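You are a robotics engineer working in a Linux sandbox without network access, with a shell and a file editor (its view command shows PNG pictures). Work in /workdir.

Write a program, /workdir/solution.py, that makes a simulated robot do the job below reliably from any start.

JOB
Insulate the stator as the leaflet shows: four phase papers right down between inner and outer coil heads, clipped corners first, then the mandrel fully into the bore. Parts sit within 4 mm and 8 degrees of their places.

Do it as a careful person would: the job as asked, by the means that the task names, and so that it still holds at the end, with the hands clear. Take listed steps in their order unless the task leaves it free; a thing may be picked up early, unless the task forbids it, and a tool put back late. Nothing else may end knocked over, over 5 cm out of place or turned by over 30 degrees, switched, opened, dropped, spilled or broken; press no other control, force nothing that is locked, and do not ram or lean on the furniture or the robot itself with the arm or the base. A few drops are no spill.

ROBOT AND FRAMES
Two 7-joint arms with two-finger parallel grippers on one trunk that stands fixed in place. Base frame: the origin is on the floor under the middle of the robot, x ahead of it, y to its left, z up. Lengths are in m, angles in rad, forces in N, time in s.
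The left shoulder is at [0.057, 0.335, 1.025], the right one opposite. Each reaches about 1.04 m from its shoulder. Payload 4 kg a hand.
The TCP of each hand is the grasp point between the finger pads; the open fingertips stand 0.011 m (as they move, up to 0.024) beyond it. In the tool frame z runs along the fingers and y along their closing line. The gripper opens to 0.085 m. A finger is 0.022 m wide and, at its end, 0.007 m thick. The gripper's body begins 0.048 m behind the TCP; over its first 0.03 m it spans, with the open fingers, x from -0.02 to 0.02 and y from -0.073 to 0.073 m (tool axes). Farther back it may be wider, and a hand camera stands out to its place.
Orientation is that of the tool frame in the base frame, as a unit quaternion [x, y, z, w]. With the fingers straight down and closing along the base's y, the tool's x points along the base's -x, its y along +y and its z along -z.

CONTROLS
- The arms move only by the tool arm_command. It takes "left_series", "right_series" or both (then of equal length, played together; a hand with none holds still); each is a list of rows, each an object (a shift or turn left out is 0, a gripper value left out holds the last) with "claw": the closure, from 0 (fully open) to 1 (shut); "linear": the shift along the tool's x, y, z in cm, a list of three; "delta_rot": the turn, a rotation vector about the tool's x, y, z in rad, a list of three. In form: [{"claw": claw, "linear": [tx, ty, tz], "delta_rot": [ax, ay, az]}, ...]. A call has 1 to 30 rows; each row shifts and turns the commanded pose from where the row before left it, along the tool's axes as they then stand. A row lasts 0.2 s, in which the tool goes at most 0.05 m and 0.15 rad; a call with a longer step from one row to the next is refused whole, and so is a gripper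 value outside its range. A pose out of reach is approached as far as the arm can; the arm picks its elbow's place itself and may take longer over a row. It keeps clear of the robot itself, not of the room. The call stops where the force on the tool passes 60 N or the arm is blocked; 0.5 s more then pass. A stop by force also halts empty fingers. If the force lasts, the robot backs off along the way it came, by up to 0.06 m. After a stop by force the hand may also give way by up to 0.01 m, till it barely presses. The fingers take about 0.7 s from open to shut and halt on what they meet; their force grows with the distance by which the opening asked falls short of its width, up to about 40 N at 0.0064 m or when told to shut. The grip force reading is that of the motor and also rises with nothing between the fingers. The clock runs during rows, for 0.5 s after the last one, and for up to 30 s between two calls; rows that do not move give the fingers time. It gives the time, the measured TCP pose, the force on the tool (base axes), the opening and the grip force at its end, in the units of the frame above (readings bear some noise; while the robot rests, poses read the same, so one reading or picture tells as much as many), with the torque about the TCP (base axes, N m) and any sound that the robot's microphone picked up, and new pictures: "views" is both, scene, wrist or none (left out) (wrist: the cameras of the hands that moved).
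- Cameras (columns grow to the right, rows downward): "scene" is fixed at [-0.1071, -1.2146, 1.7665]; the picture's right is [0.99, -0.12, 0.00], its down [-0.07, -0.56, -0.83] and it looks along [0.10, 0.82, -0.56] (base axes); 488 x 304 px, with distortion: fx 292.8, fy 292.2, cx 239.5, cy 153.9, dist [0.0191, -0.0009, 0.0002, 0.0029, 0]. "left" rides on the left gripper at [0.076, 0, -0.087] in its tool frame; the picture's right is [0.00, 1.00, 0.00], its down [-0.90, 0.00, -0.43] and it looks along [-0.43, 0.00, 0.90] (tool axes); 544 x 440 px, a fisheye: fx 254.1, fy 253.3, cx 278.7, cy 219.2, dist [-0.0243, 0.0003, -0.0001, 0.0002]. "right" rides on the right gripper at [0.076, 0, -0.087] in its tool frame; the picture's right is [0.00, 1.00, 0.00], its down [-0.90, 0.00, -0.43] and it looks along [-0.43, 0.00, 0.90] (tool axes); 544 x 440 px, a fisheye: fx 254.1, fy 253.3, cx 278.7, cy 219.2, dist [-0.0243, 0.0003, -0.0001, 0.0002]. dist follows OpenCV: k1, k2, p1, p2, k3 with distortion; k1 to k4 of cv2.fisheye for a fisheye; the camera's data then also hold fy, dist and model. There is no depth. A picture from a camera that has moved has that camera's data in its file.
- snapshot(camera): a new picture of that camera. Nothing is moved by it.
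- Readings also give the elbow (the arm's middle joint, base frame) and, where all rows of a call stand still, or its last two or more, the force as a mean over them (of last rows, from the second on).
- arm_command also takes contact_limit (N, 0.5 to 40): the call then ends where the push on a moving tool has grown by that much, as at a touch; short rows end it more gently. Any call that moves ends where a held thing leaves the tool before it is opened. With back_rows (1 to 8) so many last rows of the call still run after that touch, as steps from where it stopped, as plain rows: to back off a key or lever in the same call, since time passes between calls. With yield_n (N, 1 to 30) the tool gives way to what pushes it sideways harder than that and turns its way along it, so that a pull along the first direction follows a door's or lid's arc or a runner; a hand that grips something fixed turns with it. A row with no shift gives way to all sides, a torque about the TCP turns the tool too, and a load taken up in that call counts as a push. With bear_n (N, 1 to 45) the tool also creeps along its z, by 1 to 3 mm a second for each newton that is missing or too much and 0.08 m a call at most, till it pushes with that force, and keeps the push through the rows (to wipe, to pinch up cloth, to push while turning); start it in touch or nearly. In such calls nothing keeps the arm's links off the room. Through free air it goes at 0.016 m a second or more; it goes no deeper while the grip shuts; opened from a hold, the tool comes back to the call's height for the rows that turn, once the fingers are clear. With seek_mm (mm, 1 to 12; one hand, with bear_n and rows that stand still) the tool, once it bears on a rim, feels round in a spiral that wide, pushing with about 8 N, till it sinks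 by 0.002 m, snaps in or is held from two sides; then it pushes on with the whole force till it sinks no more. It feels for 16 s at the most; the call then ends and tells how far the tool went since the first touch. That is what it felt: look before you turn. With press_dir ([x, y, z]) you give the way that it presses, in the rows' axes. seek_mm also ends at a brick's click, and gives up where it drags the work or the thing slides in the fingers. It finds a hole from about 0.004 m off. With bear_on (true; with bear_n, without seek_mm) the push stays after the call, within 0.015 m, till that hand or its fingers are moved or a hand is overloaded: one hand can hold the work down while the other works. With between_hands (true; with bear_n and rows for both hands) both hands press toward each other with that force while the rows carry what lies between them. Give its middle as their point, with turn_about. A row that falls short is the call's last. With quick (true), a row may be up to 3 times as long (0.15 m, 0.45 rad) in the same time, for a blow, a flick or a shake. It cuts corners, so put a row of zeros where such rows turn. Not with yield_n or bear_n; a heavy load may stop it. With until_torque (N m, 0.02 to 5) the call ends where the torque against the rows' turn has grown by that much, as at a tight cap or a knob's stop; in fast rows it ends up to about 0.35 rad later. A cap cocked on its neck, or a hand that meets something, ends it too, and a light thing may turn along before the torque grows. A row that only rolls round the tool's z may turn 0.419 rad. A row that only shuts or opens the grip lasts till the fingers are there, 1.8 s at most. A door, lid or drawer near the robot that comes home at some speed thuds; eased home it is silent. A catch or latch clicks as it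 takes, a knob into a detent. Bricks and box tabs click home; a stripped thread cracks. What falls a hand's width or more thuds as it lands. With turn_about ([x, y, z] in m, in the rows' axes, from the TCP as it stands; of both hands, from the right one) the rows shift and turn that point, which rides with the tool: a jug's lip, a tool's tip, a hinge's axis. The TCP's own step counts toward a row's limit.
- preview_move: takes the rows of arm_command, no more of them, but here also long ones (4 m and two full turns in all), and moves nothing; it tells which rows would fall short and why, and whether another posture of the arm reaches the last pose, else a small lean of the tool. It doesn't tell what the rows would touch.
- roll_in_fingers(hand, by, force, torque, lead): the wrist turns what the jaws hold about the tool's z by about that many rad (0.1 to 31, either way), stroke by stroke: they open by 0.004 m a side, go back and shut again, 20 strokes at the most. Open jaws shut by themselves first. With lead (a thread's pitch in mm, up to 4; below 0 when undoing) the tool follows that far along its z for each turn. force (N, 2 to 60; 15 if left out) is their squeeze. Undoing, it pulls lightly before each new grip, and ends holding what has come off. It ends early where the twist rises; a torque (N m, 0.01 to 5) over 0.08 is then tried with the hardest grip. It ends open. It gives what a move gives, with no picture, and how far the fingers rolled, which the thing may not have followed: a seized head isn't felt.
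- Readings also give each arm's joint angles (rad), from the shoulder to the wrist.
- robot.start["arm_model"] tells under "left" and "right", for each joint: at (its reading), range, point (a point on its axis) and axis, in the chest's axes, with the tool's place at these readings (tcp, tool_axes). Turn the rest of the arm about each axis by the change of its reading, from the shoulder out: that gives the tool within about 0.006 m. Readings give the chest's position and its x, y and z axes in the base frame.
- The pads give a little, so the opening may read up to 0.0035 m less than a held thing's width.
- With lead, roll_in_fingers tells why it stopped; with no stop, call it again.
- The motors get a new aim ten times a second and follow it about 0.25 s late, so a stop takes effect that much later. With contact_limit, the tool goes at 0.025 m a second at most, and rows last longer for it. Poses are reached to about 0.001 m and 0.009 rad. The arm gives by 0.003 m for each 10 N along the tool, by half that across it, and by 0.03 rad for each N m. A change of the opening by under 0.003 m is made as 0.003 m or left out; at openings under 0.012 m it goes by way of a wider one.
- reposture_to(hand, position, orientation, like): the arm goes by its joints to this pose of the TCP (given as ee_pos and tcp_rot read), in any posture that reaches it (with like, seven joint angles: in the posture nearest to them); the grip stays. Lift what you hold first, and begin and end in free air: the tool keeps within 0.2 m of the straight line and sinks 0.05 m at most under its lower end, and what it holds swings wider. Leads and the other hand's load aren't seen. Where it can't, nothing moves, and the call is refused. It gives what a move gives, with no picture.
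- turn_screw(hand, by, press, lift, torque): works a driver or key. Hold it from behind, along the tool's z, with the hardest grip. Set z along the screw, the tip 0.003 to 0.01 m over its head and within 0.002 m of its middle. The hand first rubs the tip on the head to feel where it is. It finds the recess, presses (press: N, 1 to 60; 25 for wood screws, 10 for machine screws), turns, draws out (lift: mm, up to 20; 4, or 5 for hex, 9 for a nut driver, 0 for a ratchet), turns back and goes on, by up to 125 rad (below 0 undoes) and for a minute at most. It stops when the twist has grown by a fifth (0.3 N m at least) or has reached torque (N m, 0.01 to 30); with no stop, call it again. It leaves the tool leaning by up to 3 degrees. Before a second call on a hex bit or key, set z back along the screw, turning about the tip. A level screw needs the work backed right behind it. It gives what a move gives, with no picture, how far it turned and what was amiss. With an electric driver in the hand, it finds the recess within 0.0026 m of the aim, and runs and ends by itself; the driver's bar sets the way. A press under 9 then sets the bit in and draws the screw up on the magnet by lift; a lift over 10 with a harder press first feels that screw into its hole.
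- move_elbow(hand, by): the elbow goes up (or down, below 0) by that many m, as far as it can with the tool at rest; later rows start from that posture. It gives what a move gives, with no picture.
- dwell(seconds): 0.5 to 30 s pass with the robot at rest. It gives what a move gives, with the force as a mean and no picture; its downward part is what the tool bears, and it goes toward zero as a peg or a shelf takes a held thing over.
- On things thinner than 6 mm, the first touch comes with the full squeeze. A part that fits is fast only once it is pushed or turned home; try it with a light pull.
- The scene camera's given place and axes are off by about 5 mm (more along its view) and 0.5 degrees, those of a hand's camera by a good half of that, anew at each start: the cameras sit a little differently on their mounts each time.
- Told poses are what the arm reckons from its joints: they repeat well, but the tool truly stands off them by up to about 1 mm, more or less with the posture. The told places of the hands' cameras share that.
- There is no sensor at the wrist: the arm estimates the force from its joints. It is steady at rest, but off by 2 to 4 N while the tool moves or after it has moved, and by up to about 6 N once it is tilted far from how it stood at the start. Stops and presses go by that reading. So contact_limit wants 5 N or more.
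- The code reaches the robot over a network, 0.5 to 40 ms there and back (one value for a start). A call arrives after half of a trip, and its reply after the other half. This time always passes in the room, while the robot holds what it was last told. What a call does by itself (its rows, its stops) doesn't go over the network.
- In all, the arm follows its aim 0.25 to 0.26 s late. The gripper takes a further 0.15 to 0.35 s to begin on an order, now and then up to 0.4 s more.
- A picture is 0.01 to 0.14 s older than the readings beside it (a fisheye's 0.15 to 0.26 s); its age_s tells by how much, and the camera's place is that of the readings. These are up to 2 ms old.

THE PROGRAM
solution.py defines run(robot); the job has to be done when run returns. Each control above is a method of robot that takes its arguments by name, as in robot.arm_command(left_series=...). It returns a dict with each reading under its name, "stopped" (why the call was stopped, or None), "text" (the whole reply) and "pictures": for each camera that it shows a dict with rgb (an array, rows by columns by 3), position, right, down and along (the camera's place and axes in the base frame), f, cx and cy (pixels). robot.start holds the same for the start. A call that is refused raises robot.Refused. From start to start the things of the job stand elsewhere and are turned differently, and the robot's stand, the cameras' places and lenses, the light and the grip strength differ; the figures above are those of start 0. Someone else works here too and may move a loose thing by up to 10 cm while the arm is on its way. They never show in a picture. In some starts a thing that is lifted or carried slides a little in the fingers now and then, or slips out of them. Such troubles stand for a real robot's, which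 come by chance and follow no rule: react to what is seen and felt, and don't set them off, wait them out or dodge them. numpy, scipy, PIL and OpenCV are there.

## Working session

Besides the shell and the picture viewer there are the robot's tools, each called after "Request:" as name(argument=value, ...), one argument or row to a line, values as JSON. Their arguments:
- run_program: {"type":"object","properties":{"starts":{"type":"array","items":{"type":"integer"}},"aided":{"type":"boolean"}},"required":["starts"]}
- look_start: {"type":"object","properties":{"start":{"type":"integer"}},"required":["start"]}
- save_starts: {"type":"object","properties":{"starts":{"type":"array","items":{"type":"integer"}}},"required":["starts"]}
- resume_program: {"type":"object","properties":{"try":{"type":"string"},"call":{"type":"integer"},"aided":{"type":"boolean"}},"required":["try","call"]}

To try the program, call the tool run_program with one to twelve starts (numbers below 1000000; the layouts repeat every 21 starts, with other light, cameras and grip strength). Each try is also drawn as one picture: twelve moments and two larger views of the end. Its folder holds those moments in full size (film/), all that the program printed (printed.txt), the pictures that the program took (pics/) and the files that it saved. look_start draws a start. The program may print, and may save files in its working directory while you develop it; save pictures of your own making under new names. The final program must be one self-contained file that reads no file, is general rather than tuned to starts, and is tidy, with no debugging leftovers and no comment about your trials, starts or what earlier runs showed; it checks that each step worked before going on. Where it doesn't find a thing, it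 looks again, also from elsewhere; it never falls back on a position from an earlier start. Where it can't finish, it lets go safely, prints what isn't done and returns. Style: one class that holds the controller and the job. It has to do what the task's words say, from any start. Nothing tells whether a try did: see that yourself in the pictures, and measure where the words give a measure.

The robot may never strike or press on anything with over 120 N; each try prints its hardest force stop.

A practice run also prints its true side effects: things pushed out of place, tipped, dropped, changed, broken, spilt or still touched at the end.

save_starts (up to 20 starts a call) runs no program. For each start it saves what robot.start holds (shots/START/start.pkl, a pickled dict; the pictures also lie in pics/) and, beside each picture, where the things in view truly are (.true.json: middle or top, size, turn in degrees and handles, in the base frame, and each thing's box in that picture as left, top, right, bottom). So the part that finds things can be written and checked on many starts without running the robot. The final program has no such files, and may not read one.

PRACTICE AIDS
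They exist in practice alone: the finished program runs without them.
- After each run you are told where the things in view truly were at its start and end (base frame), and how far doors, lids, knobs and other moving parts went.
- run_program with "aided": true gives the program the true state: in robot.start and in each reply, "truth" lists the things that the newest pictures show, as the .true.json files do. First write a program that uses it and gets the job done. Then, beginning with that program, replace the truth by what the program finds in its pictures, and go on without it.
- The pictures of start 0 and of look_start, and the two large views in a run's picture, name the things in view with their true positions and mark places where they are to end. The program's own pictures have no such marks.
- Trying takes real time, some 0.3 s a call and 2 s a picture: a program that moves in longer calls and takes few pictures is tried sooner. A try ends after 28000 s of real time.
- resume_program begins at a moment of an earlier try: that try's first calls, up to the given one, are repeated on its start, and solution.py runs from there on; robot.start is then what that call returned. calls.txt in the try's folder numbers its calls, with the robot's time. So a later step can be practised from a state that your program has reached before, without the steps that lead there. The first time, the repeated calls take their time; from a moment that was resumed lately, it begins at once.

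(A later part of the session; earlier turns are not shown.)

Request:
run_program(
  starts=[4,5,6,7,8,9,10,11,12,14,16,17],
  aided=true,
)

```text
start 4: the program ran to its end; ended at 216 s after 123 calls; force stops 0; side effects: none; picture: runs/013_start4/film.png
truly, at the start (base frame, m): curved phase paper middle [0.538, 0.212, 0.77], turned 11.0 degrees; curved phase paper middle [0.578, 0.219, 0.77], turned 11.0 degrees; curved phase paper middle [0.617, 0.227, 0.77], turned 11.0 degrees; curved phase paper middle [0.656, 0.234, 0.77], turned 11.0 degrees; short stepped mandrel middle [0.747, -0.201, 0.793], turned -173.0 degrees; phase paper holder middle [0.596, 0.223, 0.752], turned 11.0 degrees
truly, at the end (base frame, m): curved phase paper middle [0.719, -0.016, 0.864], turned -91.0 degrees; curved phase paper middle [0.674, 0.03, 0.864], turned 180.0 degrees; curved phase paper middle [0.768, 0.029, 0.864], turned 0.0 degrees; curved phase paper middle [0.719, 0.076, 0.864], turned 91.0 degrees; short stepped mandrel middle [0.72, 0.03, 0.869], turned 176.0 degrees
truly, parts that move: brown spares mailer right inner wall turns from 90 (shut) to 0 (open) degrees: 0 at the start, 0 to 0 on the way, 0 at the end; brown spares mailer right wall top turns from 90 (shut) to 0 (open) degrees: 0 at the start, 0 to 0 on the way, 0 at the end; brown spares mailer right outer wall turns from 90 (shut) to 0 (open) degrees: -0 at the start, -0 to -0 on the way, -0 at the end; brown spares mailer right front ear turns from 90 (shut) to 0 (open) degrees: -0 at the start, -0 to -0 on the way, -0 at the end; brown spares mailer right back ear turns from 90 (shut) to 0 (open) degrees: 0 at the start, 0 to 0 on the way, 0 at the end
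END stator [ 0.7208  0.0288 -0.0012] todo [] time 216.3 calls 124

start 5: the program ran to its end; ended at 224 s after 125 calls; force stops 0; side effects: none; picture: runs/013_start5/film.png
truly, at the start (base frame, m): curved phase paper middle [0.514, 0.231, 0.77], turned -15.0 degrees; curved phase paper middle [0.553, 0.221, 0.77], turned -15.0 degrees; curved phase paper middle [0.591, 0.211, 0.77], turned -15.0 degrees; curved phase paper middle [0.63, 0.2, 0.77], turned -15.0 degrees; short stepped mandrel middle [0.552, -0.197, 0.793], turned -60.0 degrees; cream terminal board middle [0.61, 0.48, 0.751], turned -10.0 degrees; phase paper holder middle [0.57, 0.216, 0.752], turned -15.0 degrees; brown spares mailer right inner wall middle [0.6, 0.598, 0.741], turned to 0.0 degrees (shut 90.0, open 0.0); brown spares mailer right wall top middle [0.6, 0.63, 0.741], turned to 0.0 degrees (shut 90.0, open 0.0); brown spares mailer right front ear middle [0.516, 0.67, 0.741], turned to -0.0 degrees (shut 90.0, open 0.0); brown spares mailer right outer wall middle [0.6, 0.662, 0.741], turned to -0.0 degrees (shut 90.0, open 0.0)
truly, at the end (base frame, m): curved phase paper middle [0.716, 0.03, 0.864], turned 0.0 degrees; curved phase paper middle [0.67, -0.016, 0.864], turned -91.0 degrees; curved phase paper middle [0.624, 0.031, 0.864], turned 179.0 degrees; curved phase paper middle [0.67, 0.076, 0.864], turned 90.0 degrees; short stepped mandrel middle [0.67, 0.03, 0.869], turned -40.0 degrees; ball bearing middle [0.56, -0.44, 0.744], turned -90.0 degrees; ball bearing middle [0.56, -0.51, 0.744], turned -90.0 degrees; preload washer middle [0.56, -0.59, 0.759], turned -90.0 degrees
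truly, parts that move: brown spares mailer right inner wall turns from 90 (shut) to 0 (open) degrees: 0 at the start, 0 to 0 on the way, 0 at the end; brown spares mailer right wall top turns from 90 (shut) to 0 (open) degrees: 0 at the start, 0 to 0 on the way, 0 at the end; brown spares mailer right front ear turns from 90 (shut) to 0 (open) degrees: -0 at the start, -0 to -0 on the way, -0 at the end; brown spares mailer right outer wall turns from 90 (shut) to 0 (open) degrees: -0 at the start, -0 to -0 on the way, -0 at the end; brown spares mailer right back ear turns from 90 (shut) to 0 (open) degrees: 0 at the start, 0 to 0 on the way, 0 at the end
END stator [0.6703 0.03   0.0001] todo [] time 223.9 calls 126

start 6: the program ran to its end; ended at 141 s after 81 calls; force stops 0; side effects: none; picture: runs/013_start6/film.png
truly, at the start (base frame, m): curved phase paper middle [0.583, 0.192, 0.77], turned 16.0 degrees; curved phase paper middle [0.622, 0.202, 0.77], turned 16.0 degrees; curved phase paper middle [0.66, 0.213, 0.77], turned 16.0 degrees; curved phase paper middle [0.699, 0.224, 0.77], turned 16.0 degrees; short stepped mandrel middle [0.657, -0.152, 0.793], turned -78.0 degrees; phase paper holder middle [0.64, 0.207, 0.752], turned 16.0 degrees; cream terminal board middle [0.61, 0.48, 0.751], turned -10.0 degrees; ball bearing middle [0.56, -0.44, 0.744], turned -90.0 degrees; brass spacer middle [0.65, -0.43, 0.744], turned -90.0 degrees
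truly, at the end (base frame, m): curved phase paper middle [0.67, -0.017, 0.864], turned -91.0 degrees; curved phase paper middle [0.653, 0.141, 0.75], turned -96.0 degrees; curved phase paper middle [0.717, 0.033, 0.864], turned 1.0 degrees; curved phase paper middle [0.624, 0.031, 0.864], turned 179.0 degrees; short stepped mandrel middle [0.657, -0.152, 0.793], turned -78.0 degrees; ball bearing middle [0.56, -0.44, 0.744], turned -90.0 degrees; ball bearing middle [0.56, -0.51, 0.744], turned -90.0 degrees; preload washer middle [0.56, -0.59, 0.759], turned -90.0 degrees
truly, parts that move: brown spares mailer right inner wall turns from 90 (shut) to 0 (open) degrees: 0 at the start, 0 to 0 on the way, 0 at the end; brown spares mailer right wall top turns from 90 (shut) to 0 (open) degrees: 0 at the start, 0 to 0 on the way, 0 at the end; brown spares mailer right outer wall turns from 90 (shut) to 0 (open) degrees: -0 at the start, -0 to -0 on the way, -0 at the end; brown spares mailer right back ear turns from 90 (shut) to 0 (open) degrees: 0 at the start, 0 to 0 on the way, 0 at the end
Stopped: a paper was lost. Not done: left, mandrel.
END stator [ 0.6704  0.0298 -0.0007] todo ['left', 'mandrel'] time 140.6 calls 82

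start 7: the program ran to its end; ended at 203 s after 120 calls; force stops 0; side effects: none; picture: runs/013_start7/film.png
truly, at the start (base frame, m): curved phase paper middle [0.5, 0.022, 0.77], turned 19.0 degrees; curved phase paper middle [0.538, 0.035, 0.77], turned 19.0 degrees; curved phase paper middle [0.575, 0.048, 0.77], turned 19.0 degrees; curved phase paper middle [0.613, 0.061, 0.77], turned 19.0 degrees; short stepped mandrel middle [0.558, -0.345, 0.793], turned -78.0 degrees; phase paper holder middle [0.555, 0.041, 0.752], turned 19.0 degrees; cream terminal board middle [0.61, 0.33, 0.751], turned -10.0 degrees; brown spares mailer right inner wall middle [0.6, 0.448, 0.741], turned to 0.0 degrees (shut 90.0, open 0.0); brown spares mailer right wall top middle [0.6, 0.48, 0.741], turned to 0.0 degrees (shut 90.0, open 0.0)
truly, at the end (base frame, m): curved phase paper middle [0.716, -0.12, 0.864], turned 0.0 degrees; curved phase paper middle [0.669, -0.166, 0.864], turned -92.0 degrees; curved phase paper middle [0.623, -0.12, 0.864], turned -180.0 degrees; curved phase paper middle [0.67, -0.074, 0.864], turned 90.0 degrees; short stepped mandrel middle [0.671, -0.12, 0.869], turned -58.0 degrees; brown spares mailer right front ear middle [0.516, 0.52, 0.741], turned to -0.0 degrees (shut 90.0, open 0.0)
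truly, parts that move: brown spares mailer right inner wall turns from 90 (shut) to 0 (open) degrees: 0 at the start, 0 to 0 on the way, 0 at the end; brown spares mailer right wall top turns from 90 (shut) to 0 (open) degrees: 0 at the start, 0 to 0 on the way, 0 at the end; brown spares mailer right front ear turns from 90 (shut) to 0 (open) degrees: -0 at the start, -0 to -0 on the way, -0 at the end; brown spares mailer right outer wall turns from 90 (shut) to 0 (open) degrees: -0 at the start, -0 to -0 on the way, -0 at the end; brown spares mailer right back ear turns from 90 (shut) to 0 (open) degrees: 0 at the start, 0 to 0 on the way, 0 at the end
END stator [ 0.6697 -0.1199  0.0016] todo [] time 203.2 calls 121

start 8: the program ran to its end; ended at 113 s after 63 calls; force stops 0; side effects: none; picture: runs/013_start8/film.png
truly, at the start (base frame, m): curved phase paper middle [0.565, 0.206, 0.77], turned -5.0 degrees; curved phase paper middle [0.604, 0.202, 0.77], turned -5.0 degrees; curved phase paper middle [0.644, 0.199, 0.77], turned -5.0 degrees; curved phase paper middle [0.684, 0.195, 0.77], turned -5.0 degrees; short stepped mandrel middle [0.726, -0.175, 0.793], turned -63.0 degrees; phase paper holder middle [0.623, 0.201, 0.752], turned -5.0 degrees; cream terminal board middle [0.61, 0.48, 0.751], turned -10.0 degrees
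truly, at the end (base frame, m): curved phase paper middle [0.574, 0.078, 0.751], turned -18.0 degrees; curved phase paper middle [0.67, -0.017, 0.864], turned -91.0 degrees; curved phase paper middle [0.717, 0.03, 0.864], turned 1.0 degrees; curved phase paper middle [0.684, 0.195, 0.77], turned -5.0 degrees; short stepped mandrel middle [0.726, -0.175, 0.793], turned -63.0 degrees; ball bearing middle [0.56, -0.44, 0.744], turned -90.0 degrees; ball bearing middle [0.56, -0.51, 0.744], turned -90.0 degrees; preload washer middle [0.56, -0.59, 0.759], turned -90.0 degrees
truly, parts that move: brown spares mailer right inner wall turns from 90 (shut) to 0 (open) degrees: 0 at the start, 0 to 0 on the way, 0 at the end; brown spares mailer right wall top turns from 90 (shut) to 0 (open) degrees: 0 at the start, 0 to 0 on the way, 0 at the end; brown spares mailer right outer wall turns from 90 (shut) to 0 (open) degrees: -0 at the start, -0 to -0 on the way, -0 at the end
Stopped: a paper was lost. Not done: near, left, mandrel.
END stator [0.6698 0.0289 0.0009] todo ['near', 'left', 'mandrel'] time 113.3 calls 64

start 9: the program ran to its end; ended at 238 s after 149 calls; force stops 0; side effects: none; picture: runs/013_start9/film.png
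truly, at the start (base frame, m): curved phase paper middle [0.497, -0.005, 0.77], turned 22.0 degrees; curved phase paper middle [0.534, 0.01, 0.77], turned 22.0 degrees; curved phase paper middle [0.571, 0.025, 0.77], turned 22.0 degrees; curved phase paper middle [0.608, 0.04, 0.77], turned 22.0 degrees; short stepped mandrel middle [0.762, -0.345, 0.793], turned -96.0 degrees; phase paper holder middle [0.551, 0.017, 0.752], turned 22.0 degrees; cream terminal board middle [0.61, 0.33, 0.751], turned -10.0 degrees
truly, at the end (base frame, m): curved phase paper middle [0.716, -0.121, 0.864], turned 0.0 degrees; curved phase paper middle [0.67, -0.166, 0.864], turned -90.0 degrees; curved phase paper middle [0.624, -0.121, 0.864], turned -179.0 degrees; curved phase paper middle [0.669, -0.074, 0.864], turned 91.0 degrees; short stepped mandrel middle [0.671, -0.12, 0.869], turned -78.0 degrees; brown spares mailer right front ear middle [0.516, 0.52, 0.741], turned to -0.0 degrees (shut 90.0, open 0.0)
truly, parts that move: brown spares mailer right front ear turns from 90 (shut) to 0 (open) degrees: -0 at the start, -0 to -0 on the way, -0 at the end; brown spares mailer right inner wall turns from 90 (shut) to 0 (open) degrees: 0 at the start, 0 to 0 on the way, 0 at the end; brown spares mailer right wall top turns from 90 (shut) to 0 (open) degrees: 0 at the start, 0 to 0 on the way, 0 at the end
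END stator [ 0.6704 -0.1204  0.0012] todo [] time 238.3 calls 150

start 10: the program ran to its end; ended at 138 s after 77 calls; force stops 0; side effects: none; picture: runs/013_start10/film.png
truly, at the start (base frame, m): curved phase paper middle [0.529, 0.184, 0.77], turned -19.0 degrees; curved phase paper middle [0.567, 0.171, 0.77], turned -19.0 degrees; curved phase paper middle [0.604, 0.158, 0.77], turned -19.0 degrees; curved phase paper middle [0.642, 0.145, 0.77], turned -19.0 degrees; short stepped mandrel middle [0.768, -0.296, 0.793], turned 38.0 degrees; phase paper holder middle [0.584, 0.165, 0.752], turned -19.0 degrees
truly, at the end (base frame, m): curved phase paper middle [0.67, -0.117, 0.864], turned -90.0 degrees; curved phase paper middle [0.716, -0.071, 0.864], turned 0.0 degrees; curved phase paper middle [0.624, -0.07, 0.864], turned 180.0 degrees; curved phase paper middle [0.747, 0.153, 0.744], turned -24.0 degrees; short stepped mandrel middle [0.768, -0.296, 0.793], turned 38.0 degrees; brown spares mailer right front ear middle [0.516, 0.57, 0.741], turned to -0.0 degrees (shut 90.0, open 0.0); ball bearing middle [0.56, -0.54, 0.744], turned -90.0 degrees
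truly, parts that move: brown spares mailer right inner wall turns from 90 (shut) to 0 (open) degrees: 0 at the start, 0 to 0 on the way, 0 at the end; brown spares mailer right wall top turns from 90 (shut) to 0 (open) degrees: 0 at the start, 0 to 0 on the way, 0 at the end; brown spares mailer right front ear turns from 90 (shut) to 0 (open) degrees: -0 at the start, -0 to -0 on the way, -0 at the end; brown spares mailer right outer wall turns from 90 (shut) to 0 (open) degrees: -0 at the start, -0 to -0 on the way, -0 at the end; brown spares mailer right back ear turns from 90 (shut) to 0 (open) degrees: 0 at the start, 0 to 0 on the way, 0 at the end; brown spares mailer right lid wing turns from 90 (shut) to 0 (open) degrees: 0 at the start, 0 to 0 on the way, 0 at the end
Stopped: a paper was lost. Not done: left, mandrel.
END stator [ 0.6709 -0.0701 -0.0018] todo ['left', 'mandrel'] time 138.2 calls 78

start 11: the program ran to its end; ended at 127 s after 112 calls; force stops 0; side effects: ph paper0 is still touched; picture: runs/013_start11/film.png
truly, at the start (base frame, m): curved phase paper middle [0.576, 0.229, 0.77], turned 11.0 degrees; curved phase paper middle [0.615, 0.236, 0.77], turned 11.0 degrees; curved phase paper middle [0.654, 0.244, 0.77], turned 11.0 degrees; curved phase paper middle [0.694, 0.251, 0.77], turned 11.0 degrees; short stepped mandrel middle [0.612, -0.114, 0.793], turned -101.0 degrees; phase paper holder middle [0.633, 0.24, 0.752], turned 11.0 degrees; cream terminal board middle [0.66, 0.53, 0.751], turned -10.0 degrees
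truly, at the end (base frame, m): curved phase paper middle [0.722, 0.045, 0.897], turned -90.0 degrees; curved phase paper middle [0.614, 0.236, 0.77], turned 11.0 degrees; curved phase paper middle [0.767, 0.079, 0.864], turned 0.0 degrees; curved phase paper middle [0.692, 0.251, 0.77], turned 11.0 degrees; short stepped mandrel middle [0.612, -0.114, 0.793], turned -101.0 degrees; phase paper holder middle [0.632, 0.239, 0.752], turned 11.0 degrees; leaflet middle [0.967, 0.074, 0.873], turned -79.0 degrees
truly, parts that move: brown spares mailer right inner wall turns from 90 (shut) to 0 (open) degrees: 0 at the start, 0 to 0 on the way, 0 at the end; brown spares mailer right wall top turns from 90 (shut) to 0 (open) degrees: 0 at the start, 0 to 0 on the way, 0 at the end; brown spares mailer right outer wall turns from 90 (shut) to 0 (open) degrees: -0 at the start, -0 to -0 on the way, -0 at the end
Stopped: the paper does not go into the right gap. Not done: right, near, left, mandrel.
END stator [ 0.7181  0.0808 -0.001 ] todo ['right', 'near', 'left', 'mandrel'] time 126.8 calls 113

start 12: the program ran to its end; ended at 99 s after 93 calls; force stops 0; side effects: ph paper3 is still touched; picture: runs/013_start12/film.png
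truly, at the start (base frame, m): curved phase paper middle [0.621, 0.19, 0.77], turned 29.0 degrees; curved phase paper middle [0.656, 0.209, 0.77], turned 29.0 degrees; curved phase paper middle [0.691, 0.228, 0.77], turned 29.0 degrees; curved phase paper middle [0.726, 0.248, 0.77], turned 29.0 degrees; short stepped mandrel middle [0.709, -0.25, 0.793], turned 26.0 degrees; cream terminal board middle [0.61, 0.43, 0.751], turned -10.0 degrees; phase paper holder middle [0.672, 0.218, 0.752], turned 29.0 degrees; brown spares mailer right inner wall middle [0.6, 0.548, 0.741], turned to 0.0 degrees (shut 90.0, open 0.0); brown spares mailer right wall top middle [0.6, 0.58, 0.741], turned to 0.0 degrees (shut 90.0, open 0.0)
truly, at the end (base frame, m): curved phase paper middle [0.621, 0.19, 0.77], turned 29.0 degrees; curved phase paper middle [0.657, 0.209, 0.77], turned 29.0 degrees; curved phase paper middle [0.692, 0.229, 0.77], turned 29.0 degrees; curved phase paper middle [0.726, 0.001, 0.888], turned 4.0 degrees; short stepped mandrel middle [0.709, -0.25, 0.793], turned 26.0 degrees; phase paper holder middle [0.673, 0.218, 0.752], turned 29.0 degrees; leaflet middle [0.991, 0.045, 0.873], turned -98.0 degrees; ball bearing middle [0.56, -0.49, 0.744], turned -90.0 degrees
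truly, parts that move: brown spares mailer right inner wall turns from 90 (shut) to 0 (open) degrees: 0 at the start, 0 to 0 on the way, 0 at the end; brown spares mailer right wall top turns from 90 (shut) to 0 (open) degrees: 0 at the start, 0 to 0 on the way, 0 at the end; brown spares mailer right outer wall turns from 90 (shut) to 0 (open) degrees: -0 at the start, -0 to -0 on the way, -0 at the end; brown spares mailer right front ear turns from 90 (shut) to 0 (open) degrees: -0 at the start, -0 to -0 on the way, -0 at the end; brown spares mailer right back ear turns from 90 (shut) to 0 (open) degrees: 0 at the start, 0 to 0 on the way, 0 at the end; brown spares mailer right lid wing turns from 90 (shut) to 0 (open) degrees: 0 at the start, 0 to 0 on the way, 0 at the end
Stopped: the paper does not go into the far gap. Not done: far, right, near, left, mandrel.
END stator [ 0.6707 -0.0223 -0.0064] todo ['far', 'right', 'near', 'left', 'mandrel'] time 98.9 calls 94

start 14: the program ran to its end; ended at 207 s after 123 calls; force stops 0; side effects: none; picture: runs/013_start14/film.png
truly, at the start (base frame, m): curved phase paper middle [0.564, 0.156, 0.77], turned 19.0 degrees; curved phase paper middle [0.602, 0.169, 0.77], turned 19.0 degrees; curved phase paper middle [0.64, 0.182, 0.77], turned 19.0 degrees; curved phase paper middle [0.678, 0.195, 0.77], turned 19.0 degrees; short stepped mandrel middle [0.717, -0.214, 0.793], turned -70.0 degrees
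truly, at the end (base frame, m): curved phase paper middle [0.62, -0.116, 0.864], turned -91.0 degrees; curved phase paper middle [0.574, -0.069, 0.864], turned 179.0 degrees; curved phase paper middle [0.619, -0.024, 0.864], turned 91.0 degrees; curved phase paper middle [0.666, -0.069, 0.864], turned 1.0 degrees; short stepped mandrel middle [0.621, -0.07, 0.869], turned -51.0 degrees; brown spares mailer right front ear middle [0.466, 0.57, 0.741], turned to -0.0 degrees (shut 90.0, open 0.0); ball bearing middle [0.51, -0.54, 0.744], turned -90.0 degrees; brown spares mailer right inner wall middle [0.55, 0.498, 0.741], turned to 0.0 degrees (shut 90.0, open 0.0); cream terminal board middle [0.56, 0.38, 0.751], turned -10.0 degrees; brown spares mailer right wall top middle [0.55, 0.53, 0.741], turned to 0.0 degrees (shut 90.0, open 0.0); ball bearing middle [0.51, -0.61, 0.744], turned -90.0 degrees; brown spares mailer right outer wall middle [0.55, 0.562, 0.741], turned to -0.0 degrees (shut 90.0, open 0.0)
truly, parts that move: brown spares mailer right inner wall turns from 90 (shut) to 0 (open) degrees: 0 at the start, 0 to 0 on the way, 0 at the end; brown spares mailer right wall top turns from 90 (shut) to 0 (open) degrees: 0 at the start, 0 to 0 on the way, 0 at the end; brown spares mailer right outer wall turns from 90 (shut) to 0 (open) degrees: -0 at the start, -0 to -0 on the way, -0 at the end; brown spares mailer right front ear turns from 90 (shut) to 0 (open) degrees: -0 at the start, -0 to -0 on the way, -0 at the end; brown spares mailer right back ear turns from 90 (shut) to 0 (open) degrees: 0 at the start, 0 to 0 on the way, 0 at the end; brown spares mailer right lid wing turns from 90 (shut) to 0 (open) degrees: 0 at the start, 0 to 0 on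 the way, 0 at the end
END stator [ 0.6203 -0.0691  0.0028] todo [] time 206.7 calls 124

start 16: the program ran to its end; ended at 72 s after 35 calls; force stops 0; side effects: none; picture: runs/013_start16/film.png
truly, at the start (base frame, m): curved phase paper middle [0.572, -0.006, 0.77], turned 20.0 degrees; curved phase paper middle [0.61, 0.007, 0.77], turned 20.0 degrees; curved phase paper middle [0.648, 0.021, 0.77], turned 20.0 degrees; curved phase paper middle [0.685, 0.034, 0.77], turned 20.0 degrees; short stepped mandrel middle [0.717, -0.361, 0.793], turned -119.0 degrees
truly, at the end (base frame, m): curved phase paper middle [0.572, -0.006, 0.77], turned 20.0 degrees; curved phase paper middle [0.61, 0.007, 0.77], turned 20.0 degrees; curved phase paper middle [0.648, 0.021, 0.77], turned 20.0 degrees; curved phase paper middle [0.685, 0.035, 0.77], turned 21.0 degrees; short stepped mandrel middle [0.717, -0.361, 0.793], turned -119.0 degrees
truly, parts that move: brown spares mailer right front ear turns from 90 (shut) to 0 (open) degrees: -0 at the start, -0 to -0 on the way, -0 at the end; brown spares mailer right inner wall turns from 90 (shut) to 0 (open) degrees: 0 at the start, 0 to 0 on the way, 0 at the end; brown spares mailer right wall top turns from 90 (shut) to 0 (open) degrees: 0 at the start, 0 to 0 on the way, 0 at the end
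Stopped: a paper was lost. Not done: far, right, near, left, mandrel.
END stator [ 0.7206 -0.1208 -0.001 ] todo ['far', 'right', 'near', 'left', 'mandrel'] time 71.8 calls 36

start 17: the program ran to its end; ended at 220 s after 123 calls; force stops 0; side effects: none; picture: runs/013_start17/film.png
truly, at the start (base frame, m): curved phase paper middle [0.538, 0.272, 0.77], turned -8.0 degrees; curved phase paper middle [0.577, 0.266, 0.77], turned -8.0 degrees; curved phase paper middle [0.617, 0.261, 0.77], turned -8.0 degrees; curved phase paper middle [0.657, 0.255, 0.77], turned -8.0 degrees; short stepped mandrel middle [0.627, -0.09, 0.793], turned -80.0 degrees; phase paper holder middle [0.596, 0.264, 0.752], turned -8.0 degrees; cream terminal board middle [0.66, 0.53, 0.751], turned -10.0 degrees
truly, at the end (base frame, m): curved phase paper middle [0.72, 0.034, 0.864], turned -90.0 degrees; curved phase paper middle [0.768, 0.08, 0.864], turned 1.0 degrees; curved phase paper middle [0.674, 0.08, 0.864], turned 179.0 degrees; curved phase paper middle [0.72, 0.126, 0.864], turned 90.0 degrees; short stepped mandrel middle [0.72, 0.08, 0.869], turned -60.0 degrees
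truly, parts that move: brown spares mailer right inner wall turns from 90 (shut) to 0 (open) degrees: 0 at the start, 0 to 0 on the way, 0 at the end; brown spares mailer right wall top turns from 90 (shut) to 0 (open) degrees: 0 at the start, 0 to 0 on the way, 0 at the end; brown spares mailer right outer wall turns from 90 (shut) to 0 (open) degrees: -0 at the start, -0 to -0 on the way, -0 at the end; brown spares mailer right front ear turns from 90 (shut) to 0 (open) degrees: -0 at the start, -0 to -0 on the way, -0 at the end
END stator [0.7206 0.0799 0.0024] todo [] time 220.4 calls 124
```

```bash
cd /workdir && ls && cat build.sh && wc -l src/*.py && cat src/a_head.py src/b_motion.py
```

```text
__pycache__
build.sh
dev
pics
runs
shots
solution.py
src
start0
#!/bin/sh
# build.sh [dev [extra]] : join the parts into solution.py
cd /workdir; cat src/a_head.py src/b_motion.py src/c_vision.py src/d_job.py > solution.py
[ "$1" = dev ] && cat dev/wrap.py $2 >> solution.py
python3 -m py_compile solution.py; python3 -m pyflakes solution.py 2>/dev/null; wc -l solution.py
  115 src/a_head.py
  139 src/b_motion.py
  358 src/c_vision.py
  289 src/d_job.py
  901 total
"""Insulate a stator: four phase papers between the coil heads, then the mandrel into the bore.

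Poses are 4 x 4 matrices in the base frame. A paper's frame lies at its centre of curvature, level
with its lower edge, with x through its middle. The mandrel's frame lies in the middle of its foot.
The stator's frame lies on the floor under its axis, with x through the gap opposite a clamp.
"""
import itertools
from types import SimpleNamespace

import cv2
import numpy as np
from numpy.linalg import inv, norm
from scipy.ndimage import gaussian_filter1d
from scipy.spatial.transform import Rotation

HANDS = ("left", "right")
UP = np.array([0.0, 0.0, 1.0])

# The arm and the hand.
UPPER_ARM, FOREARM, WRIST_TO_TCP = 0.421, 0.314, 0.3095
REACH = 0.722
FINGER_WIDTH, FINGER_TIP = 0.022, 0.0236
CAMERA = np.array([0.076, 0.0, -0.087])
HAND_BALLS = np.array([[0, 0, 0.005, 0.02], [0, 0.025, -0.045, 0.03], [0, -0.025, -0.045, 0.03],
                       [0, 0, -0.09, 0.048], [0, 0, -0.14, 0.05], [0, 0, -0.2, 0.05],
                       [0.085, 0, -0.1, 0.025], [-0.055, 0, -0.105, 0.028]])

# The parts: heights above the floor, radii and sizes.
BENCH, PLATE_TOP, CORE_TOP, COIL_TOP = 0.74, 0.752, 0.846, 0.866
PLATE_RADIUS, CORE_RADIUS, BORE_RADIUS = 0.097, 0.066, 0.040
PAPER_RADIUS, PAPER_HEIGHT, PAPER_SPAN, PAPER_CLIP = 0.05, 0.036, np.radians(30), 0.006
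HOLDER_TOP, RIB_TOP, HOLDER_HALF = 0.752, 0.764, (0.082, 0.04)
HOLDER_SLOTS = -0.1055 + 0.04 * np.arange(4)
MANDREL_STEPS = ((0.039, 0.0, 0.05), (0.046, 0.05, 0.063), (0.0215, 0.063, 0.107))
MANDREL_SEAT = COIL_TOP - 0.05
GAPS = {"far": 0.0, "right": -np.pi / 2, "near": np.pi, "left": np.pi / 2}

# Mixes of red, green and blue in which a part stands out from what lies behind it.
PAPER_MIX, WOOD_MIX, CREAM_MIX = (-0.55, 0, 1), (1, -0.5, -0.5), (0, 1, -0.7)
GREY_MIX, COPPER_MIX, YELLOW_MIX = (1 / 3, 1 / 3, 1 / 3), (1, -1, 0), (0, 1, -1)


class StatorJob:
    """The controller of both arms and the job itself."""

    def __init__(self, robot):
        self.robot = robot
        self.state = robot.start
        self.aim = {hand: self.pose(hand) for hand in HANDS}
        chest = np.array(self.state["chest position"])
        self.shoulder = {hand: chest + self.state["arm_model"][hand]["point"][1] for hand in HANDS}
        self.active = None
        self.surveyed = set()
        # What is believed of the stator (x, y, yaw) and of both cameras' mounts, and how firmly.
        self.belief = np.zeros(15)
        self.firmness = np.diag(np.r_[1, 1, 1, np.tile([0.002] * 3 + [0.005] * 3, 2)] ** -2.0)
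        self.holder = None
        self.mandrel = None
        self.papers = []
        self.todo = list(GAPS) + ["mandrel"]

    # ---------------------------------------------------------------- geometry

    @staticmethod
    def frame(shift=(0, 0, 0), turn=(0, 0, 0)):
        """The pose with this position and rotation vector."""
        pose = np.eye(4)
        pose[:3, :3] = cv2.Rodrigues(np.array(turn, float))[0]
        pose[:3, 3] = shift
        return pose

    @classmethod
    def upright(cls, x, y, z, yaw=0.0):
        return cls.frame((x, y, z), (0, 0, yaw))

    @classmethod
    def raised(cls, pose, height):
        return cls.frame(height * UP) @ pose

    @classmethod
    def fingers_down(cls, heading, lean=0.0):
        """Tool axes with the camera looking toward heading and the wrist leaning that way."""
        return cls.frame(turn=heading * UP) @ cls.frame(turn=(0, np.pi + lean, 0))

    @staticmethod
    def placed(pose, points):
        return np.asarray(points, float) @ pose[:3, :3].T + pose[:3, 3]

    @staticmethod
    def polar(radius, angle, z):
        return np.stack(np.broadcast_arrays(radius * np.cos(angle), radius * np.sin(angle), z), -1)

    @staticmethod
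    def turn_of(pose):
        return Rotation.from_matrix(pose[:3, :3]).as_rotvec()

    @classmethod
    def apart(cls, first, second):
        """The distance and the angle between two poses."""
        step = inv(first) @ second
        return norm(step[:3, 3]), norm(cls.turn_of(step))

    @classmethod
    def between(cls, first, second, share):
        step = inv(first) @ second
        return first @ cls.frame(share * step[:3, 3], share * cls.turn_of(step))

    @property
    def stator(self):
        return self.upright(*self.belief[:2], 0, self.belief[2])

    def seat(self, gap):
        """The pose in which a paper is to end."""
        return self.stator @ self.upright(0, 0, CORE_TOP, GAPS[gap])

    # ---------------------------------------------------------------- moving the arms

    def pose(self, hand):
        turn = Rotation.from_quat(self.state[hand + "_tcp_rot"]).as_rotvec()
        return self.frame(self.state[hand + "_ee_pos"], turn)

    def posture(self, hand, tool):
        """The wrist's distance from the shoulder, its bend and its roll, with the elbow up."""
        wrist = tool[:3, 3] - WRIST_TO_TCP * tool[:3, 2] - self.shoulder[hand]
        distance = norm(wrist)
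        out = wrist / distance
        up = UP - out * out[2]
        cosine = min((UPPER_ARM ** 2 + distance ** 2 - FOREARM ** 2) / (2 * UPPER_ARM * distance), 1)
        forearm = (wrist - UPPER_ARM * (cosine * out + np.sqrt(1 - cosine ** 2) * up / norm(up))) @ tool[:3, :3]
        return distance, np.arccos(forearm[2] / norm(forearm)), np.arctan2(forearm[1], forearm[0])

    def strain(self, hand, tool, rise=0.0):
        """How awkward the pose is for the arm, also so much higher; huge where it is out of reach."""
        cost = 0.0
        for height in {0.0, rise}:
            distance, bend, roll = self.posture(hand, self.raised(tool, height))
            over = np.maximum([(distance - 0.66) / 0.04, (0.42 - distance) / 0.07, (0.65 - bend) / 0.2,
                               (bend - 1.7) / 0.15, (abs(roll) - 2.2) / 0.35], 0)
            beyond = distance > REACH or bend > 1.95 or abs(roll) > 2.85
            cost = max(cost, over @ over + 100 * beyond)
        return cost

    def crowding(self, tool, mandrel_too=True):
        """How near the hand comes to the stator and the mandrel; huge where it would touch."""
        posts = [(self.stator, CORE_RADIUS + 0.002, CORE_TOP + PAPER_HEIGHT), (self.stator, PLATE_RADIUS, 0.79)]
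        if mandrel_too and self.mandrel is not None:
            posts.append((self.mandrel, MANDREL_STEPS[1][0], self.mandrel[2, 3] + MANDREL_STEPS[2][2]))
        balls = self.placed(tool, HAND_BALLS[:, :3])
        room = min(np.min(np.hypot(np.maximum(norm(balls[:, :2] - post[:2, 3], axis=1) - radius, 0),
                                   np.maximum(balls[:, 2] - top, 0)) - HAND_BALLS[:, 3])
                   for post, radius, top in posts)
        return (max(0.03 - room, 0) / 0.012) ** 2 + 100 * (room < 0.005)

    def homeward(self, hand, point):
        """The heading from a point toward the hand's shoulder."""
        return np.arctan2(self.shoulder[hand][1] - point[1], self.shoulder[hand][0] - point[0])

    def within_reach(self, hand, tool):
        """The pose, drawn level toward the shoulder as far as the arm needs."""
        wrist = tool[:3, 3] - WRIST_TO_TCP * tool[:3, 2] - self.shoulder[hand]
        excess = max(1 - np.sqrt(REACH ** 2 - wrist[2] ** 2) / norm(wrist[:2]), 0)
        return self.frame(-excess * wrist * (1, 1, 0)) @ tool

    def line(self, start, goal, pace):
        distance, angle = self.apart(start, goal)
        count = int(max(distance / pace, angle / min(0.12, 10 * pace))) + 1
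        return [self.between(start, goal, (row + 1) / count) for row in range(count)]

    def sweep(self, hand, start, goal, pace):
        """Poses from start to goal that turn the wrist the way that keeps it off its roll limit."""
        def parts(tool):
            axis = np.cross(-UP, tool[:3, 2])
            swing = axis / (norm(axis) + 1e-12) * np.arctan2(norm(axis), -tool[2, 2])
            level = self.frame(turn=-swing) @ tool
            return np.r_[tool[:3, 3], swing, np.arctan2(-level[1, 0], -level[0, 0])]

        def nearest(angle, wanted):
            return angle + 2 * np.pi * np.round((wanted - angle) / (2 * np.pi))

        joint = self.state[hand + "_joint angles"][6] * (1 if hand == "right" else -1)
        roll = self.posture(hand, goal)[2] - nearest(self.posture(hand, start)[2], joint)
        first = parts(start)
        change = parts(goal) - first
        change[6] = nearest(change[6], roll)
        count = int(max(norm(change[:3]) / pace, norm(change[3:]) / 0.11)) + 1
        path = [start]
        for at in first + np.outer(np.arange(1, count + 1) / count, change):
            tool = self.within_reach(hand, self.frame(at[:3], at[3:6]) @ self.fingers_down(at[6]))
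            path += self.line(path[-1], tool, 0.048)
        return path[1:]

    def play(self, hand, path, **options):
        """Run the tool through the poses; tell whether it got to the last one."""
        steps = [inv(before) @ after for before, after in zip([self.aim[hand]] + path, path)]
        rows = [{"linear": (100 * step[:3, 3]).tolist(), "delta_rot": self.turn_of(step).tolist()}
                for step in steps]
        for first in range(0, len(rows), 30):
            self.state = self.robot.arm_command(**{hand + "_series": rows[first:first + 30]}, **options)
            if self.state["stopped"]:
                break
        here = self.pose(hand)
        distance, angle = self.apart(here, path[-1])
        arrived = not self.state["stopped"] and distance < 0.006 and angle < 0.04
        self.aim[hand] = self.between(path[-1], here, 0.4) if arrived else here
        return arrived

    def move(self, hand, goal, pace=0.02, **options):
        return self.play(hand, self.line(self.aim[hand], goal, pace), **options)

    def settle(self, hand, goal):
        """A short move that is repeated until the tool stands close to its goal."""
        for _ in range(3):
            arrived = self.move(hand, goal, 0.005)
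            distance, angle = self.apart(self.pose(hand), goal)
            if not arrived or distance + 0.05 * angle < 0.001:
                break
        return arrived

    def fly(self, hand, goal, level=0.96, pace=0.04):
        """Go up to the level, across at or above it, and down to the goal."""
        start = self.aim[hand]
        up, over = (self.within_reach(hand, self.raised(tool, max(level - tool[2, 3], 0))) for tool in (start, goal))
        path = self.line(start, up, pace) + [up] + self.sweep(hand, up, over, pace) + [over]
        return self.play(hand, path + self.line(over, goal, 0.03))

    def open_to(self, hand, width):
        row = {"claw": float(np.clip(1 - width / 0.085, 0, 1))}
        self.state = self.robot.arm_command(**{hand + "_series": [row, row]})

    def holds(self, hand, least, most):
        return least < self.state[hand + "_width"] < most and self.state[hand + "_grasp_force"] > 10

    def park(self, hand):
        """Take the hand up and out to its own side."""
        place = self.shoulder[hand] + (0.28, 0.12 * np.sign(self.shoulder[hand][1]), 0.1)
        self.fly(hand, self.frame(place) @ self.fingers_down(self.homeward(hand, place)), level=0.99)

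    def use(self, hand):
        """Make room for this hand."""
        if hand != self.active:
            self.park(HANDS[1 - HANDS.index(hand)])
            self.active = hand

    def look_at(self, hand, target, distance, turn=0.0):
        """Take a picture of the target from above, with the hand turned so far from its easiest heading."""
        choices = []
        for lean, share in itertools.product(np.radians(np.arange(0, 46, 5)), (1, 0.75, 0.5, 0)):
            tool = self.fingers_down(self.homeward(hand, target) + share * turn, lean)
            tool[:3, 3] = target - self.placed(tool, CAMERA + distance * np.array([-0.13, 0, 0.99]))
            choices.append((self.strain(hand, tool) + (lean / 0.35 - 1) ** 2 + 3 * (1 - share), tool))
        self.use(hand)
        self.fly(hand, self.within_reach(hand, min(choices, key=lambda choice: choice[0])[1]), level=0.94)
        return self.look(hand)
```

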